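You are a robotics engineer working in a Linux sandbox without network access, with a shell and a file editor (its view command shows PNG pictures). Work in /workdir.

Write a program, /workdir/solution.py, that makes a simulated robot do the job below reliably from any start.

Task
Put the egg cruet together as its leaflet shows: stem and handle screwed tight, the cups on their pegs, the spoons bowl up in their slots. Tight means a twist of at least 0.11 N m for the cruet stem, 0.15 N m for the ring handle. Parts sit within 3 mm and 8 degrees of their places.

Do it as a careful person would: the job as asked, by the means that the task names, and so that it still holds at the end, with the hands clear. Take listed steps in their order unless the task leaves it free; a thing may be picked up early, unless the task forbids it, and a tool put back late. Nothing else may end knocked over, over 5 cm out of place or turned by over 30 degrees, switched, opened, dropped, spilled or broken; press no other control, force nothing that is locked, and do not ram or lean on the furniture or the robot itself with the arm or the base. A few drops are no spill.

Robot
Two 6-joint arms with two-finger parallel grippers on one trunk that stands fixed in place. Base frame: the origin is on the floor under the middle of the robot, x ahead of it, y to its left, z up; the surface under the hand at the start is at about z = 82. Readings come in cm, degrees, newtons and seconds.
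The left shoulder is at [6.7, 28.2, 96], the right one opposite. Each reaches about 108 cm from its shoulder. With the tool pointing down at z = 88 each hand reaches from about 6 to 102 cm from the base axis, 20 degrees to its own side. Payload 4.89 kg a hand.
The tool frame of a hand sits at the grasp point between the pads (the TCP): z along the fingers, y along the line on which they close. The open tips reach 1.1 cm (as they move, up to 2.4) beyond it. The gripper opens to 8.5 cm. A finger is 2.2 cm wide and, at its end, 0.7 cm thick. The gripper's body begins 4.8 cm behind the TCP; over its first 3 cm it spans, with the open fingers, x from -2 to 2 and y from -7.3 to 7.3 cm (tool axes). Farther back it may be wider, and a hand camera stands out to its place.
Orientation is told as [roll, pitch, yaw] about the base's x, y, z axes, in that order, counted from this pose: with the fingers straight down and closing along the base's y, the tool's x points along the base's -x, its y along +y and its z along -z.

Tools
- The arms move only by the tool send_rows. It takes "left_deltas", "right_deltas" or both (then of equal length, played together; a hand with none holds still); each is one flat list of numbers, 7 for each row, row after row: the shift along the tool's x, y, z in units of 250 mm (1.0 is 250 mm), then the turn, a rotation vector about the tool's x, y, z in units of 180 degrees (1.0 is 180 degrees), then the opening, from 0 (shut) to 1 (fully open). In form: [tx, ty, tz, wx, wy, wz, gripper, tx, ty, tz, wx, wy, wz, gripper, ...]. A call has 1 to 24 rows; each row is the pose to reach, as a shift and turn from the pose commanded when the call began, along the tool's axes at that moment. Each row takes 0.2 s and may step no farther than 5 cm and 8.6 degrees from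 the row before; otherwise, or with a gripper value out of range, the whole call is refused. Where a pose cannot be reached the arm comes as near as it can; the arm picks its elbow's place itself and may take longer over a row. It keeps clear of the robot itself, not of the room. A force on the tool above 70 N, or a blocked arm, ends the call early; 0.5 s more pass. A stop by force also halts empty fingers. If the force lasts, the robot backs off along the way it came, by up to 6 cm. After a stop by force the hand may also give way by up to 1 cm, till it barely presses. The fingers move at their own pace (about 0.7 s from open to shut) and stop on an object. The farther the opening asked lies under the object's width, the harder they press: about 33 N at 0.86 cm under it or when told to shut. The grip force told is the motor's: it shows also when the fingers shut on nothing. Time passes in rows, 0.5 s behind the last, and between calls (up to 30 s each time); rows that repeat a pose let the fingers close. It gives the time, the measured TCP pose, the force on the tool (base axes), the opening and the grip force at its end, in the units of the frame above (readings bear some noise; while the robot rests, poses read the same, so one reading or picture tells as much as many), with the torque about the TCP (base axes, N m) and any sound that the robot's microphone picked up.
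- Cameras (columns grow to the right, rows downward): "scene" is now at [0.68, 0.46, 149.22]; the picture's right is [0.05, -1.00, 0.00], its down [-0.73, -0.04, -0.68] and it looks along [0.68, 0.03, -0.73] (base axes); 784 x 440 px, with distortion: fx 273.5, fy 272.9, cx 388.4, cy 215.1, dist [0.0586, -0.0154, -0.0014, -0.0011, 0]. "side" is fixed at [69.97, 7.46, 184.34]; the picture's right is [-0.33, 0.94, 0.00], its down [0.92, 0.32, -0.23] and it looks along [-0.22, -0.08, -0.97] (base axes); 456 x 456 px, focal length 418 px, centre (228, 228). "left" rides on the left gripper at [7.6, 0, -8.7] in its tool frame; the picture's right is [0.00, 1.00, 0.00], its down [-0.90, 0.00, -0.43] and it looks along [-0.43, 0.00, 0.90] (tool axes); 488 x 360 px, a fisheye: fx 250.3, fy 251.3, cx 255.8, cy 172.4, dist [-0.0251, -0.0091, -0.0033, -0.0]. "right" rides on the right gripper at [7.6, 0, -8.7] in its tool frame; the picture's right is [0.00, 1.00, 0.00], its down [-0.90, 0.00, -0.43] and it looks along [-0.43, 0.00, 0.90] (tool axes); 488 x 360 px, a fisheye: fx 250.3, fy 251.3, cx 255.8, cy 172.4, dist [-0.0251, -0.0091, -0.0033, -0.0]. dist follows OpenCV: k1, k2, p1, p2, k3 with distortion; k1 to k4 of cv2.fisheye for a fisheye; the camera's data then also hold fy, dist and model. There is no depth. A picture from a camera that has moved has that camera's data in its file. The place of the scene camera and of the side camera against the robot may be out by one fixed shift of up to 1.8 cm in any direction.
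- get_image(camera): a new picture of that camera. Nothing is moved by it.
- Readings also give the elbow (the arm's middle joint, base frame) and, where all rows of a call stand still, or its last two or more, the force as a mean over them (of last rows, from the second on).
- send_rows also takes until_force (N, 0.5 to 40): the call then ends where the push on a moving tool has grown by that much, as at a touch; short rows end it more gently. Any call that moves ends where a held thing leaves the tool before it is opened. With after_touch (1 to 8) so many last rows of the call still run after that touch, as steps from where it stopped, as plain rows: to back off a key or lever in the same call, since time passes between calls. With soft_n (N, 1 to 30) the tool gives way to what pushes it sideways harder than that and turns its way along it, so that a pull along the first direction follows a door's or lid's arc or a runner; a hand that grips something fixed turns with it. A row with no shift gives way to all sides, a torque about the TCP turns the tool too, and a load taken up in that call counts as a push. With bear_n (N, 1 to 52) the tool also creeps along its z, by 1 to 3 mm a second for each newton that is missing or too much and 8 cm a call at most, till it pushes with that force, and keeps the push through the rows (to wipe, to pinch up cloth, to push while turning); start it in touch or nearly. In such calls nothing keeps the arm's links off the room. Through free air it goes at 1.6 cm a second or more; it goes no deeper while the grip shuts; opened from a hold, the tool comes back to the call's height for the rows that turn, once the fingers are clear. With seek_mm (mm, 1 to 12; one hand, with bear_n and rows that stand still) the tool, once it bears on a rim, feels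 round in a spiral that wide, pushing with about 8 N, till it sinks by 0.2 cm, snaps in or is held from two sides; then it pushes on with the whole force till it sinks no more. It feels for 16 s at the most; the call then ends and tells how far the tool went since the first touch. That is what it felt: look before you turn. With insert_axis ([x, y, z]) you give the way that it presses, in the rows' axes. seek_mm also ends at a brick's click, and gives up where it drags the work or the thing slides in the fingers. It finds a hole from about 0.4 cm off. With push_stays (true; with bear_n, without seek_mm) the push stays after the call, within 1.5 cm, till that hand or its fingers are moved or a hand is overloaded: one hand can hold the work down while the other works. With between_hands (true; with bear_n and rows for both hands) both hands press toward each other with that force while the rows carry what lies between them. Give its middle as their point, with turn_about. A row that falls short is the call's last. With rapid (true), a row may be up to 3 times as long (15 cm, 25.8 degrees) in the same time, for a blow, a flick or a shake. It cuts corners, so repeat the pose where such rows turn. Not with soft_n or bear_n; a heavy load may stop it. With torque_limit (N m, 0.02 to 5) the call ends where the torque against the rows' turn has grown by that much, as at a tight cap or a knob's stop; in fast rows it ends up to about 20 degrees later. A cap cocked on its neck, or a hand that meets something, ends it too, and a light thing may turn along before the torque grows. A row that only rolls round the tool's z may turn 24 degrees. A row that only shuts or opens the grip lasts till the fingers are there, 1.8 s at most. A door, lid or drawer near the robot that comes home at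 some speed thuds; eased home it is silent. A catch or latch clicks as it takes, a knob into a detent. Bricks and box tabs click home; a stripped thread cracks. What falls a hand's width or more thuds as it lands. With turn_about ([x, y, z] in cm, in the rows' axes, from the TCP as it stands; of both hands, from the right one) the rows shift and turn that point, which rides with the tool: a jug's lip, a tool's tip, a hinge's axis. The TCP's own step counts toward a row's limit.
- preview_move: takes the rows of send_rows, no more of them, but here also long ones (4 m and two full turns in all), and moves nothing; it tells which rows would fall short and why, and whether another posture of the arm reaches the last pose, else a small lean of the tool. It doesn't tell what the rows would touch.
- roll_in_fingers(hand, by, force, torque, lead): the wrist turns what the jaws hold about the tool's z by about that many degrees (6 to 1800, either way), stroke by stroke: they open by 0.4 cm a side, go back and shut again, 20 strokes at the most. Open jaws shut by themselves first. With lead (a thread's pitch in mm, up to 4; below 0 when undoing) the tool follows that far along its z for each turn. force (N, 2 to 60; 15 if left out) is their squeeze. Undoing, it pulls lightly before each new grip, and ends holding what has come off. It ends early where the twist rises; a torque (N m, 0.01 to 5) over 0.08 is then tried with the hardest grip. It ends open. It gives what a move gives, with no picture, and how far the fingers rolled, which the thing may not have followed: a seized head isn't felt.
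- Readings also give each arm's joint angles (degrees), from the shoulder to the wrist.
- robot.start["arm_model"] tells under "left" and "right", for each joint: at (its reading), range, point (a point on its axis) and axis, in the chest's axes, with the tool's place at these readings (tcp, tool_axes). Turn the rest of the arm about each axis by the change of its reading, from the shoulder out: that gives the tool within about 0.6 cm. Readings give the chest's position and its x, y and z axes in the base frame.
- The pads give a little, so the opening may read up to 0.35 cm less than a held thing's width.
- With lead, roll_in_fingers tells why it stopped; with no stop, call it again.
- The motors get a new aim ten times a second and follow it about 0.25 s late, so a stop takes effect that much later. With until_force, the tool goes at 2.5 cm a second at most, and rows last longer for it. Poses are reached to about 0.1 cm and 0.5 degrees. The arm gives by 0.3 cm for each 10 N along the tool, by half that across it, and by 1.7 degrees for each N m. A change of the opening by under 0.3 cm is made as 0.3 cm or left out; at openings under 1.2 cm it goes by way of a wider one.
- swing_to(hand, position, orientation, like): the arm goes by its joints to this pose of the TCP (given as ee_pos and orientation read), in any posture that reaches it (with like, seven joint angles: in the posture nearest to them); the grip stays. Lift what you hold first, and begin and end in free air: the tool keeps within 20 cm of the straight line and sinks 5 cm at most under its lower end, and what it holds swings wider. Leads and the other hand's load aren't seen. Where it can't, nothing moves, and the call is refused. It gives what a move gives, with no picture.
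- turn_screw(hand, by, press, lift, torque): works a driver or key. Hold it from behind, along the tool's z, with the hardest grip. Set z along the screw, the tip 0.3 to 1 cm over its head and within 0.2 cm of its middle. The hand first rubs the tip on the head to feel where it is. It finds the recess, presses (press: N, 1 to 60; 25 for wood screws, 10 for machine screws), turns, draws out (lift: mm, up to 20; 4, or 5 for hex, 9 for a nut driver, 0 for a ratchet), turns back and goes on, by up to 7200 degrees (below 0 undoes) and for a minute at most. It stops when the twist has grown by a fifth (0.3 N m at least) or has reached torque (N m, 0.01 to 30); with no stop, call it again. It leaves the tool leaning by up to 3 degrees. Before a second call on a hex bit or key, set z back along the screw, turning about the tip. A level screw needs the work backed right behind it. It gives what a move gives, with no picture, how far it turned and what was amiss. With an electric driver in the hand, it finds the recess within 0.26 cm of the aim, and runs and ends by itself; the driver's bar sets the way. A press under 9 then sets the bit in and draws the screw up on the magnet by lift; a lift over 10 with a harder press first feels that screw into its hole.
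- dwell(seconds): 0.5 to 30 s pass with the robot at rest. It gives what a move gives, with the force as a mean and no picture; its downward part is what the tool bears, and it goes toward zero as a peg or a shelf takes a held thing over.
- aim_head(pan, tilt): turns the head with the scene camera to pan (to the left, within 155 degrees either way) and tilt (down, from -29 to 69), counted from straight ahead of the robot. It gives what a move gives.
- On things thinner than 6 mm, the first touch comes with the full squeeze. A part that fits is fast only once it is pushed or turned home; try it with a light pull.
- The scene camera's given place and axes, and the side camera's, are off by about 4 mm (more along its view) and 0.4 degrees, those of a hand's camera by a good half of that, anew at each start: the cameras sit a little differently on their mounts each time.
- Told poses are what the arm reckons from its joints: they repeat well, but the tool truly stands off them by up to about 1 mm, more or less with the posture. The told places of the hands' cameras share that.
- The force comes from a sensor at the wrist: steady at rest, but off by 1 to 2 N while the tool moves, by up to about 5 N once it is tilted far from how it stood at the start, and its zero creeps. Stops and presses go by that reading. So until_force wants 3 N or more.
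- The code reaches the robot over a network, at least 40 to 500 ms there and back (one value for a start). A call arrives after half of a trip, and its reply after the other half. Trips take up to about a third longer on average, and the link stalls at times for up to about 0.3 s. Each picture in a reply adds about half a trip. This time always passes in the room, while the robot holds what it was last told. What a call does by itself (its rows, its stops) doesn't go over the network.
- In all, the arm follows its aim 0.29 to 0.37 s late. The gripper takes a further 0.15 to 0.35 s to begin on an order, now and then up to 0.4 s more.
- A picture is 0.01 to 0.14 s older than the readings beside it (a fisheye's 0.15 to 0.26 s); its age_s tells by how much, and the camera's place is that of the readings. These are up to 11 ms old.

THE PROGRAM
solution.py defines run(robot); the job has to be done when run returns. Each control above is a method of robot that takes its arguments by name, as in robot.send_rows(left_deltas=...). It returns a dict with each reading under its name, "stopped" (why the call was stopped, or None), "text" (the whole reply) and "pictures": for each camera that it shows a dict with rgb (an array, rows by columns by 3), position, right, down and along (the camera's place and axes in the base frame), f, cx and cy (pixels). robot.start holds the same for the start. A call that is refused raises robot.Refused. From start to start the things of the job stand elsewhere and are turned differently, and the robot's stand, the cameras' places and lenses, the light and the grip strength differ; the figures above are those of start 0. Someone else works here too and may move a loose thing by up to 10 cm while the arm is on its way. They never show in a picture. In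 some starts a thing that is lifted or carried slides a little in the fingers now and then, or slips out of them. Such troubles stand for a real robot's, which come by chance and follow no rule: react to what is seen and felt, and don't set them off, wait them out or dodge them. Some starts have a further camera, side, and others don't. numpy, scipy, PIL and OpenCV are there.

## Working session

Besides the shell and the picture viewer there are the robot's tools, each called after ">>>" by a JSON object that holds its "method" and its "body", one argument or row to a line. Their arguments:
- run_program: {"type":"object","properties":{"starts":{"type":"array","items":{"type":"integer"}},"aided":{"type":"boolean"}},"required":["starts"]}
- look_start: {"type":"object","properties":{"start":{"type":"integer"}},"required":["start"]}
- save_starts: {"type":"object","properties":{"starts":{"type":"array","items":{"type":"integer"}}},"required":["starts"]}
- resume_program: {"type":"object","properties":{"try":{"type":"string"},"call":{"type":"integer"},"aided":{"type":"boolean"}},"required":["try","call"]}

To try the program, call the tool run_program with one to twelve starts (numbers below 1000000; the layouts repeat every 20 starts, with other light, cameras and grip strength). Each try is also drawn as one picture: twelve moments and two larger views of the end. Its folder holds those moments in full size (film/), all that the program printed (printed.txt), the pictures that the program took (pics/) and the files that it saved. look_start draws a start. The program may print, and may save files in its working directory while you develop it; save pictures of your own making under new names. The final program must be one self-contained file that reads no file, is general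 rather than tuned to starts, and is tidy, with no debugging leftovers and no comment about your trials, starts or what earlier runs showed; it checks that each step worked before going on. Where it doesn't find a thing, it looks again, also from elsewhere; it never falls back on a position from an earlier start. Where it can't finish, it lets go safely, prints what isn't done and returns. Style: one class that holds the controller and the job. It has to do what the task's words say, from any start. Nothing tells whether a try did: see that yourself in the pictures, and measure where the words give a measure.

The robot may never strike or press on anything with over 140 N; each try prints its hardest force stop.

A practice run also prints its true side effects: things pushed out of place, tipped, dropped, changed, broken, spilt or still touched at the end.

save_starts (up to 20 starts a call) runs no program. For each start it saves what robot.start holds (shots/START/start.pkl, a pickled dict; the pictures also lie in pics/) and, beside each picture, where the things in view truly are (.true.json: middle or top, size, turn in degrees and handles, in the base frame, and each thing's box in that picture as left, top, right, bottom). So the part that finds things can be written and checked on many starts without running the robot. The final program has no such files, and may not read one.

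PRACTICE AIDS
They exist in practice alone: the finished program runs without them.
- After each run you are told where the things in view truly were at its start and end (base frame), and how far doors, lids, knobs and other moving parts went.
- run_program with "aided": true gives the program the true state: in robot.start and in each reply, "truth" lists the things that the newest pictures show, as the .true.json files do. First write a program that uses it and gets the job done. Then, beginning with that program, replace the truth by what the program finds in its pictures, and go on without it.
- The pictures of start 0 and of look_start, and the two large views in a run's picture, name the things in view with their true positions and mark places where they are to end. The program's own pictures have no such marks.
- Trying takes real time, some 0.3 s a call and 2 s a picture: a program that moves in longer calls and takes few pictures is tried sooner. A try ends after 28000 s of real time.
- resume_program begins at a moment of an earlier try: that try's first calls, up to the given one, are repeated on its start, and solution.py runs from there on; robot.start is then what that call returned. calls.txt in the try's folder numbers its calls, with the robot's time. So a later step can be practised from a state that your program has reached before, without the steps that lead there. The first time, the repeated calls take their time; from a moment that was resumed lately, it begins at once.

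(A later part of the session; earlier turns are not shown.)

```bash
                raise Setback(f"the fingers met something at the {kind.name}")

    def take(self, plan):
        """Grips a part and lifts it free. The plan's hold is then the tool's pose in the part's frame."""
        hand, part, pinch = plan.hand, plan.part, plan.grasp.pinch
        self.approach(hand, part, plan.grasp)
        if abs(self.grip(hand, 0.0) - pinch.width) > 0.35:
            self.grip(hand, pinch.opening)
            self.move(hand, backed(self.aim[hand], stand_off(part.kind, plan.grasp.hold)), step=2.5)
            self.forget(part)
            raise Setback(f"the fingers missed the {part.kind.name}")
        point, axes = compose(inverse(part.pose), self.pose(hand))
        plan.hold = point + axes[:, 1] * ((Z * pinch.height - point) @ axes[:, 1]), axes
        self.held, lift, part.seat = plan, self.lift(part), None
        self.move(hand, raised(self.aim[hand], lift), step=1.5)

    def check_hold(self, view, plan):
        """Corrects the hold by the hand's picture: the part may have slid down or swivelled between the pads."""
        kind, pinch, tool = plan.part.kind, plan.grasp.pinch, self.pose(plan.hand)
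        if not self.holds(plan):
            raise Setback(f"the {kind.name} has left the fingers")
        point, axes = compose(tool, inverse(plan.hold))
        found = []
        for slid in np.arange(0.0, 2.1, 0.5):
            swivels = [swing(axis, 2, axes[:, 2] * pinch.height + slid * Z) for axis in (tool[1][:, 1], np.cross(tool[1][:, 1], Z))]
            found.append(fit([view], kind.look, (point - slid * Z, axes), [shift(Z, 0.25), *swivels[:1 + (kind is SPOON)]]))
        pose, score = max(found, key=lambda candidate: candidate[1])
        if score < found[0][1] + 0.08:
            pose = found[0][0]
        slid = point[2] - pose[0][2]
        if kind is SPOON or slid > 0.3:
            plan.hold = compose(inverse(pose if kind is SPOON else (point - slid * Z, axes)), tool)

    def holds(self, plan):
        return self.reading(plan.hand, "gripper_width") > 0.3 * plan.grasp.pinch.width

    def slot_seen(self, view, target, aside):
        """A spoon's target as this view shows the plate, shifted across the slot toward the camera."""
        point, axes = target
        out = axes[:, 1]
        plate = point - SLOT_CIRCLE * out + (PLATE.seat - SPOON.seat) * Z, turn(Z, bearing(out))
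        seen, score = fit([view], PLATE.look, plate, [shift(X, 0.3), shift(Y, 0.3), swing(Z, 3)])
        if score > 0.25:
            point = at_height(place(seen, SLOT_CIRCLE * X), point[2])
        return point + out * aside * np.sign((view.position - point) @ out), axes

    def lower(self, plan):
        """Brings the held part down onto its target. Where it stands on a rim, it feels round or tries beside it."""
        hand, kind = plan.hand, plan.part.kind
        entry = 0.0 if plan.seat is None else kind.entry
        slotted = kind is SPOON and entry > 0
        self.travel(hand, raised(compose(plan.target, plan.hold), entry + 2.2), held=plan.part, hold=plan.hold)
        heights = np.r_[np.arange(entry + 0.3, entry - 0.45, -0.16), np.arange(entry - 0.5, 0.5, -0.55),
                        np.arange(min(0.5, entry - 0.5), -0.5 if entry else -1.2, -0.16)]
        for aside in SLOT_TRIES if slotted else (0.0, 0.0):
            view = self.look(hand)
            self.check_hold(view, plan)
            point, axes = compose(self.slot_seen(view, plan.target, aside) if slotted else plan.target, plan.hold)
            within = 0.05 if slotted or kind is PLATE else 0.09
            self.steer(hand, (point + (entry + 0.45) * Z, axes), inverse(plan.hold)[0], within if entry else np.inf)
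            point = at_height(self.aim[hand][0], point[2])
            self.play(hand, [(point + height * Z, axes) for height in heights], until_force=4)
            home = point[2] + (min(0.6, entry / 2) if entry else np.inf)
            if self.pose(hand)[0][2] > home and not slotted:
                self.play(hand, [self.aim[hand]] * 2, bear_n=8, seek_mm=4, insert_axis=(-axes[2]).tolist())
            if self.pose(hand)[0][2] <= home:
                return
            self.move(hand, (point + (entry + 1.5) * Z, axes))
        raise Setback(f"the {kind.name} does not go onto its seat")

    def twist(self, hand, count):
        return np.mean([self.call("dwell", seconds=0.5)[f"{hand}_ft_torque"][2] for _ in range(count)])

    def screw(self, part):
        """Turns a seated part in half turns till it is snug, then in small steps till it has its twist.

        The hand presses down meanwhile, so that the loose base stays put, and centres itself anew after each stroke.
        """
        kind, pinch, room = part.kind, part.kind.pinches[0], self.room(part)
        hold = hold_of(kind, part.pose, Record(pinch=pinch, spin=0, lean=0))
        point, back = compose(part.pose, hold)[0], stand_off(kind, hold)
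        hand = min(HANDS, key=lambda hand: self.strain(
            room, hand, (point, pointing(posture(hand, (point, DOWN)).pan)), pinch.opening, back, 0))
        point = at_height(self.base[hand][0], point[2])
        last = posture(hand, (point, DOWN)).pan - 90
        yaw = last + (110 + wrap(bearing(part.pose[1][:, 0]) - last - 110, 180) if kind.period else 180)
        wide = 1.3 + 2 * np.abs(kind.look.skin[:, 0]).max()
        self.travel(hand, (point + back * Z, pointing(yaw)), wide)
        if self.move(hand, (point, pointing(yaw)), step=0.5, until_force=5):
            raise Setback(f"the fingers met something at the {kind.name}")
        zero, snug = self.twist(hand, 4), 0
        for _ in range(18):
            if abs(self.grip(hand, 0.0) - pinch.width) > 0.45:
                break
            first = self.pose(hand)[0]
            while yaw > last + (-50 if snug else 3) and not part.tight:
                here = self.aim[hand][0]
                if snug:
                    self.play(hand, [(here, pointing(yaw - 3.0))], bear_n=12)
                    twist = self.reading(hand, "ft_torque")[2] - zero
                    part.tight = twist > kind.twist - 0.04 and self.twist(hand, 3) - zero > kind.twist - 0.02
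                    snug -= twist < 0.06
                else:
                    steps = np.linspace(yaw, last, int(np.ceil((yaw - last) / 7.6)) + 1)[1:25]
                    snug = 8 * self.play(hand, [(here, pointing(step)) for step in steps], bear_n=8, torque_limit=0.1)
                yaw = lean_and_yaw(hand, self.aim[hand])[1]
                part.pose = part.pose[0], turn(Z, yaw)
            point = at_height((first + self.pose(hand)[0]) / 2, point[2])
            self.grip(hand, wide)
            if part.tight:
                part.pose = raised(part.pose, -0.35)
                self.move(hand, raised(self.aim[hand], back), step=2.5)
                return
            self.play(hand, [(point, pointing(yaw + step)) for step in np.r_[0:181:22.5, 180]])
            yaw += 180
        raise Setback(f"the {kind.name} does not come tight")

    # ------------------------------------------------------------ the job

    def undone(self):
        """The kinds of parts that are not yet as the leaflet shows, in its order."""
        return [kind for kind in STEPS if sum(part.tight or not kind.twist for part in self.seated(kind)) < kind.count]

    def advance(self, kind):
        if len(self.seated(kind)) < kind.count:
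            self.fetch(kind)
            if not self.undone():
                self.inspect()
        else:
            self.screw(self.seated(kind)[0])
            self.inspect()

    def set_aside(self, plan):
        """Lowers the held part to the bare table: as it stood or lay before, a spoon nearly flat."""
        part, pinch, room = plan.part, plan.grasp.pinch, self.room(plan.part)
        tips = (60, -60) if part.kind is SPOON and standing(part.pose) else (0,)
        spot = self.free_spot(part)
        targets = [resting(part.kind, spot, turn(Z, yaw) @ part.pose[1] @ turn(plan.hold[1][:, 1], tip))
                   for yaw in range(0, 360, 30) for tip in tips]
        plan.seat = None
        plan.target = min(targets, key=lambda target: self.strain(room, plan.hand, compose(target, plan.hold), pinch.opening, 4, 2))
        self.lower(plan)

    def recover(self):
        """Frees the hand after a setback, and looks the cruet over if the hand was at work on it."""
        hand, plan = self.busy, self.held
        at_cruet = apart(self.aim[hand][0], self.base[hand][0]) < 11
        if plan:
            if self.holds(plan):
                self.set_aside(plan)
            part, self.held = plan.part, None
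            part.pose = compose(self.pose(hand), inverse(plan.hold))
            if plan.seat is not None and apart(part.pose[0], plan.target[0]) < 1.0:
                part.pose, part.seat = plan.target, plan.seat
            else:
                self.forget(part)
        if self.opening[hand] == 0.0:
            self.grip(hand, float(self.reading(hand, "gripper_width")) + 1.5)
        self.move(hand, backed(self.aim[hand], 5.0), step=1.0, until_force=10)
        if at_cruet:
            self.inspect()

    def assemble(self):
        """Works through the leaflet, going on after setbacks as long as there is hope."""
        setbacks, troubled, stocked = 0, False, False
        for _ in range(90):
            try:
                if len(self.base) < len(HANDS):
                    self.find_base()
                elif troubled:
                    self.recover()
                elif setbacks >= 12 or not self.undone():
                    self.park(self.busy)
                    break
                elif not stocked:
                    stocked = True
                    self.take_stock()
                else:
                    self.advance(self.undone()[0])
                troubled = False
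            except Setback as setback:
                print("Setback:", setback)
                setbacks, troubled = setbacks + 1, not troubled or self.held is not None
                if setbacks > 15:
                    break
        left = ", ".join(kind.name for kind in self.undone())
        print(f"Not done: {left}." if left else "The cruet is put together.")


def run(robot):
    Cruet(robot).assemble()
EOF
python3 - <<'EOF'
s=open('p5_arm.py').read()
a=s.index('        hop = 0.8 * Z'); b=s.index('    def grip(self')
s=s[:a]+'''        hop = 0.8 * Z + 0.4 * heading(posture(hand, goal).pan + 90)
        self.move(hand, goal, step=1.0)
        for _ in range(3):
            error = flat(place(goal, tip) - place(self.pose(hand), tip))
            if np.linalg.norm(error) < within:
                return
            point = point + 0.8 * error
            self.play(hand, [(point + hop, axes)] * 2 + [(point + 0.4 * Z, axes)] + [(point, axes)] * 2)

'''+s[b:]
open('p5_arm.py','w').write(s)
s=open('p1_head.py').read()
s=s.replace("CLOSE = 19.0\n","")
s=s.replace('''
# Straight edges''','''CLOSE = 19.0  # the camera's distance for a close look
RAKE = 4.5  # how far a part is drawn out of a corner
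# Where a spoon's tip is tried across its slot; the camera sees the tip's near face, hence the bias toward it.
SLOT_TRIES = 0.12 + np.array([0, 0.08, -0.08, 0, 0.16, -0.16, 0.04, -0.04, 0.24, -0.24, 0.12, -0.12, 0.33, -0.33])

# Straight edges''')
open('p1_head.py','w').write(s)

s=open('fake.py').read()
a=s.index('class Dry('); b=s.index("if __name__")
s=s[:a]+'''class Dry(Cruet):
    def look(s,h): return None
    def confirm(s,v,part,reach): return part.pose
    def check_hold(s,v,plan): pass
    def inspect(s): pass
    def shown(s,v,p): return True
    def slot_seen(s,v,t,a): return t
    def examine(s,kind,d): pass
    def rake(s,part):
        st=s.plan_rake(part); s.robot.w=0; Cruet.rake(s,part); s.out.append('RAKE %s %s %s yaw %.0f'%(part.kind.name,st[0][0],st[2],lean_and_yaw(st[0],st[1])[1]))
        part.pose=part.pose[0]+st[2]*.85,part.pose[1]; s.parts.append(part)
    def screw(s,part): s.robot.w=part.kind.pinches[0].width; Cruet.screw(s,part); s.out.append('screw '+s.busy[0])
    def carry(s,plan):
        part=plan.part; s.robot.w=plan.grasp.pinch.width; put=compose(plan.target,plan.grasp.hold)
        if plan.cost>5 or plan.seat is None: s.out.append('%s%s %s %.0f/%.0f c%.0f'%(part.kind.name[:2],('>' if part.seat is not None else '') if plan.seat is not None else '*' if standing(plan.target) else '_',plan.hand[0],plan.grasp.slant,angle_between(put[1][:,2],-Z),plan.cost))
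        Cruet.carry(s,plan)
    def hunt(s,kind): raise RuntimeError('hunt '+kind.name)
def dry(run):
    S=pickle.load(open(f'/workdir/runs/{run}/stock.pkl','rb')); r=Robot(S['state']); r.w=0; c=Dry(r); r.c=c; c.out=[]
    c.base,c.bench,c.fixtures=S['base'],S['bench'],S['fixtures']; c.busy='right'; parts=[(n,p) for n,p in S['parts'] if p[1][2,2]>.99 or not os.path.exists(f'/workdir/runs/{run}/close.pkl')]
    parts+=[(d[1],d[4]) for d in pickle.load(open('/workdir/dev/close_true.pkl','rb')) if d[0]==run]
    for t in pickle.load(open(f'/workdir/runs/{run}/truth.pkl','rb')) or []:
        if t['name']=='ring handle' and t['tilt']<5: parts=[x for x in parts if x[0]!='handle']+[('handle',(np.array(t['centre'])-2.9*Z,turn(Z,t['yaw'])))]
    parts+=[('cup',(c.spot(-14,-40,0),np.eye(3)))]*(6-sum(n=='cup' for n,p in parts))
    c.parts=[Record(kind=KK[n],pose=p,seat=None,tight=False) for n,p in parts]; c.note_rack(); t=time.time()
    try:
        for i in range(40):
            if c.undone(): c.advance(c.undone()[0])
    except (Setback,RuntimeError) as e: c.out.append('!!'+str(e))
    print(run[9:],'%.0fs cpu %.0f'%(c.state['t'],time.time()-t),'|'.join(c.out).replace('sp r 10/10','R').replace('sp l 10/10','L').replace('screw ','S'),flush=True); return c
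if __name__=='__main__':
    R=[os.path.basename(r) for r in sorted(glob.glob('/workdir/runs/01[67]_*'))]
    for run in (R[int(sys.argv[1])::2] if len(sys.argv[1])==1 else sys.argv[1:]): dry(run)
'''
open('fake.py','w').write(s)
EOF
time bash go2.sh fake.py .
```

```text
61 469s cpu 11 Sr|cu* r 32/50 c10|cu* r 32/50 c10|co r 10/10 c6|ha* l 57/40 c15|Sr|sp r 0/0 c6|R c7|L c8|L c8|R c8|R c9
65 445s cpu 17 Sl|co r 20/20 c6|RAKE handle l [-2.2  3.9  0. ] yaw 28|ha* l 38/50 c15|Sl|sp l 0/0 c6|sp r 0/0 c7|sp r 0/0 c7|R c8|L c8|L c9
66 462s cpu 11 Sl|cu* r 33/50 c11|ha* l 56/40 c15|Sl|sp l 0/0 c6|sp r 0/0 c7|R c8|L c8|sp r 20/20 c11|sp l 30/30 c12
67 445s cpu 17 Sr|cu* r 33/50 c11|RAKE collar l [-4.5  0.   0. ] yaw 1|co l 10/10 c6|RAKE handle l [-4.3 -1.2  0. ] yaw 1|ha* l 56/40 c14|Sr|sp l 0/0 c6|L c8|sp r 20/20 c10|sp r 30/30 c13|!!no way to take the spoon
68 432s cpu 12 Sr|cu* r 44/40 c11|ha* r 40/50 c12|Sr|sp r 0/0 c6|sp l 0/0 c7|sp l 0/0 c7|L c7|L c9|L c10
71 478s cpu 19 Sl|cu_ r 21/13 c4|cu* r 43/40 c10|cu* r 33/50 c11|co l 20/20 c8|Sl|sp l 0/0 c6|sp r 0/0 c7|sp r 0/0 c7|R c8|L c8|L c9
73 493s cpu 17 Sl|cu* r 32/50 c11|RAKE handle l [-3.9 -2.3  0. ] yaw -1|ha* l 58/40 c14|Sl|sp l 0/0 c6|sp r 0/0 c7|R c8|R c8|L c8|sp> r 10/10 c9|sp r 30/30 c13
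75 417s cpu 10 Sr|cu* r 31/50 c11|cu r 10/10 c5|Sr|L c7|L c8|sp r 30/30 c13|sp> r 10/10 c9|L c8|!!no way to take the spoon
78 465s cpu 14 Sr|cu* r 42/40 c10|RAKE handle l [-3.2 -3.2  0. ] yaw -2|ha* l 56/40 c15|Sr|sp r 0/0 c6|R c7|sp l 0/0 c7|L c8|R c8|R c9
80 419s cpu 11 Sl|co l 10/10 c5|ha* l 36/60 c14|Sl|sp l 0/0 c6|sp r 0/0 c7|sp r 0/0 c7|R c8|L c8|L c9
82 418s cpu 11 Sr|cu* r 32/50 c11|Sr|sp r 0/0 c6|sp l 0/0 c7|L c8|R c8|R c8|R c9
83 497s cpu 19 Sr|cu* r 31/50 c10|cu_ r 12/7 c3|cu* r 43/40 c10|co r 0/0 c6|ha_ r 13/13 c5|ha* r 37/60 c15|Sr|sp r 0/0 c5|R c7|R c7|R c8|R c9|R c9
84 490s cpu 25 Sl|co r 30/30 c10|RAKE handle l [-3.2 -3.2  0. ] yaw -7|RAKE handle l [-4.3 -1.2  0. ] yaw -7|ha_ l 3/4 c2|ha* l 57/40 c14|Sl|sp l 0/0 c6|sp r 0/0 c7|sp r 0/0 c7|R c8|L c8|sp r 30/30 c14
89 420s cpu 12 Sl|cu* r 33/50 c11|Sr|sp r 0/0 c6|sp l 0/0 c7|sp l 0/0 c7|L c8|L c9|L c10
90 423s cpu 10 Sr|cu* r 33/50 c10|co r 20/20 c7|Sr|sp r 0/0 c5|sp l 0/0 c7|sp l 0/0 c8|L c8|sp r 0/0 c9|sp r 30/30 c13
92 409s cpu 11 Sl|ha* l 37/60 c16|Sl|sp l 0/0 c6|L c7|L c8|sp l 0/0 c8|L c8|L c9
94 909s cpu 21 Sr|cu r 10/10 c5|co l 30/30 c12|ha_ l 12/13 c3|ha* l 57/40 c14|Sr|sp l 0/0 c6|L c8|sp> r 10/10 c8|L c8|sp> r 10/10 c8|sp> r 10/10 c8|sp> r 10/10 c8|sp> r 10/10 c8|sp> r 10/10 c8|sp> r 10/10 c8|sp> r 10/10 c8|sp> r 10/10 c8|sp> r 10/10 c8|sp> r 10/10 c8|sp> r 10/10 c8|sp> r 10/10 c8|sp> r 10/10 c8|sp> r 10/10 c8|sp> r 10/10 c8|sp> r 10/10 c8|sp> r 10/10 c8|sp> r 10/10 c8|sp> r 10/10 c8|sp> r 10/10 c8|sp> r 10/10 c8|sp> r 10/10 c8
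96 437s cpu 13 Sr|ha_ r 32/33 c9|ha* r 37/60 c15|Sr|sp r 0/0 c5|R c7|R c7|L c7|L c8|R c9
97 428s cpu 11 Sl|Sr|sp r 0/0 c6|sp l 0/0 c7|L c8|R c8|sp r 20/20 c10|sp> r 10/10 c11|L c8
99 457s cpu 23 Sl|RAKE handle l [-4.5  0.   0. ] yaw 6|ha_ l 3/3 c2|ha* l 57/40 c14|Sl|sp l 0/0 c6|sp l 0/0 c7|L c8|sp l 0/0 c8|L c8|L c9
real	2m32.801s
user	4m50.490s
sys	0m2.592s
```

```bash
cd /workdir; ls dev; wc -l dev/p*.py dev/dbg*.py
```

```text
L
LN.npy
all.sh
base.pkl
close_true.pkl
dbg.py
dbg2.py
e1.py
e10.py
e11.py
e2.py
e3.py
e4.py
e5.py
e6.py
e7.py
e8.py
e9.py
fake.py
geo.py
geo0.py
go.sh
go14.sh
go2.sh
lib0.py
lying.pkl
mk.sh
off.py
old_p6.txt
p1_head.py
p2_geom.py
p3_shape.py
p4_parts.py
p5_arm.py
p6_job.py
ring0.py
stockonly.py
t1.py
t10.py
t11.py
t12.py
t13.py
t14.py
t15.py
t16.py
t17.py
t18.py
t19.py
t2.py
t20.py
t21.py
t22.py
t23.py
t24.py
t25.py
t26.py
t27.py
t28.py
t29.py
t3.py
t4.py
t5.py
t6.py
t7.py
t8.py
t9.py
t_base.py
t_cal.py
t_gauge.py
t_grip.py
x_arm.py
x_exp.py
   36 dev/p1_head.py
  275 dev/p2_geom.py
  228 dev/p3_shape.py
  205 dev/p4_parts.py
  219 dev/p5_arm.py
  529 dev/p6_job.py
   75 dev/dbg.py
   54 dev/dbg2.py
 1621 total
```

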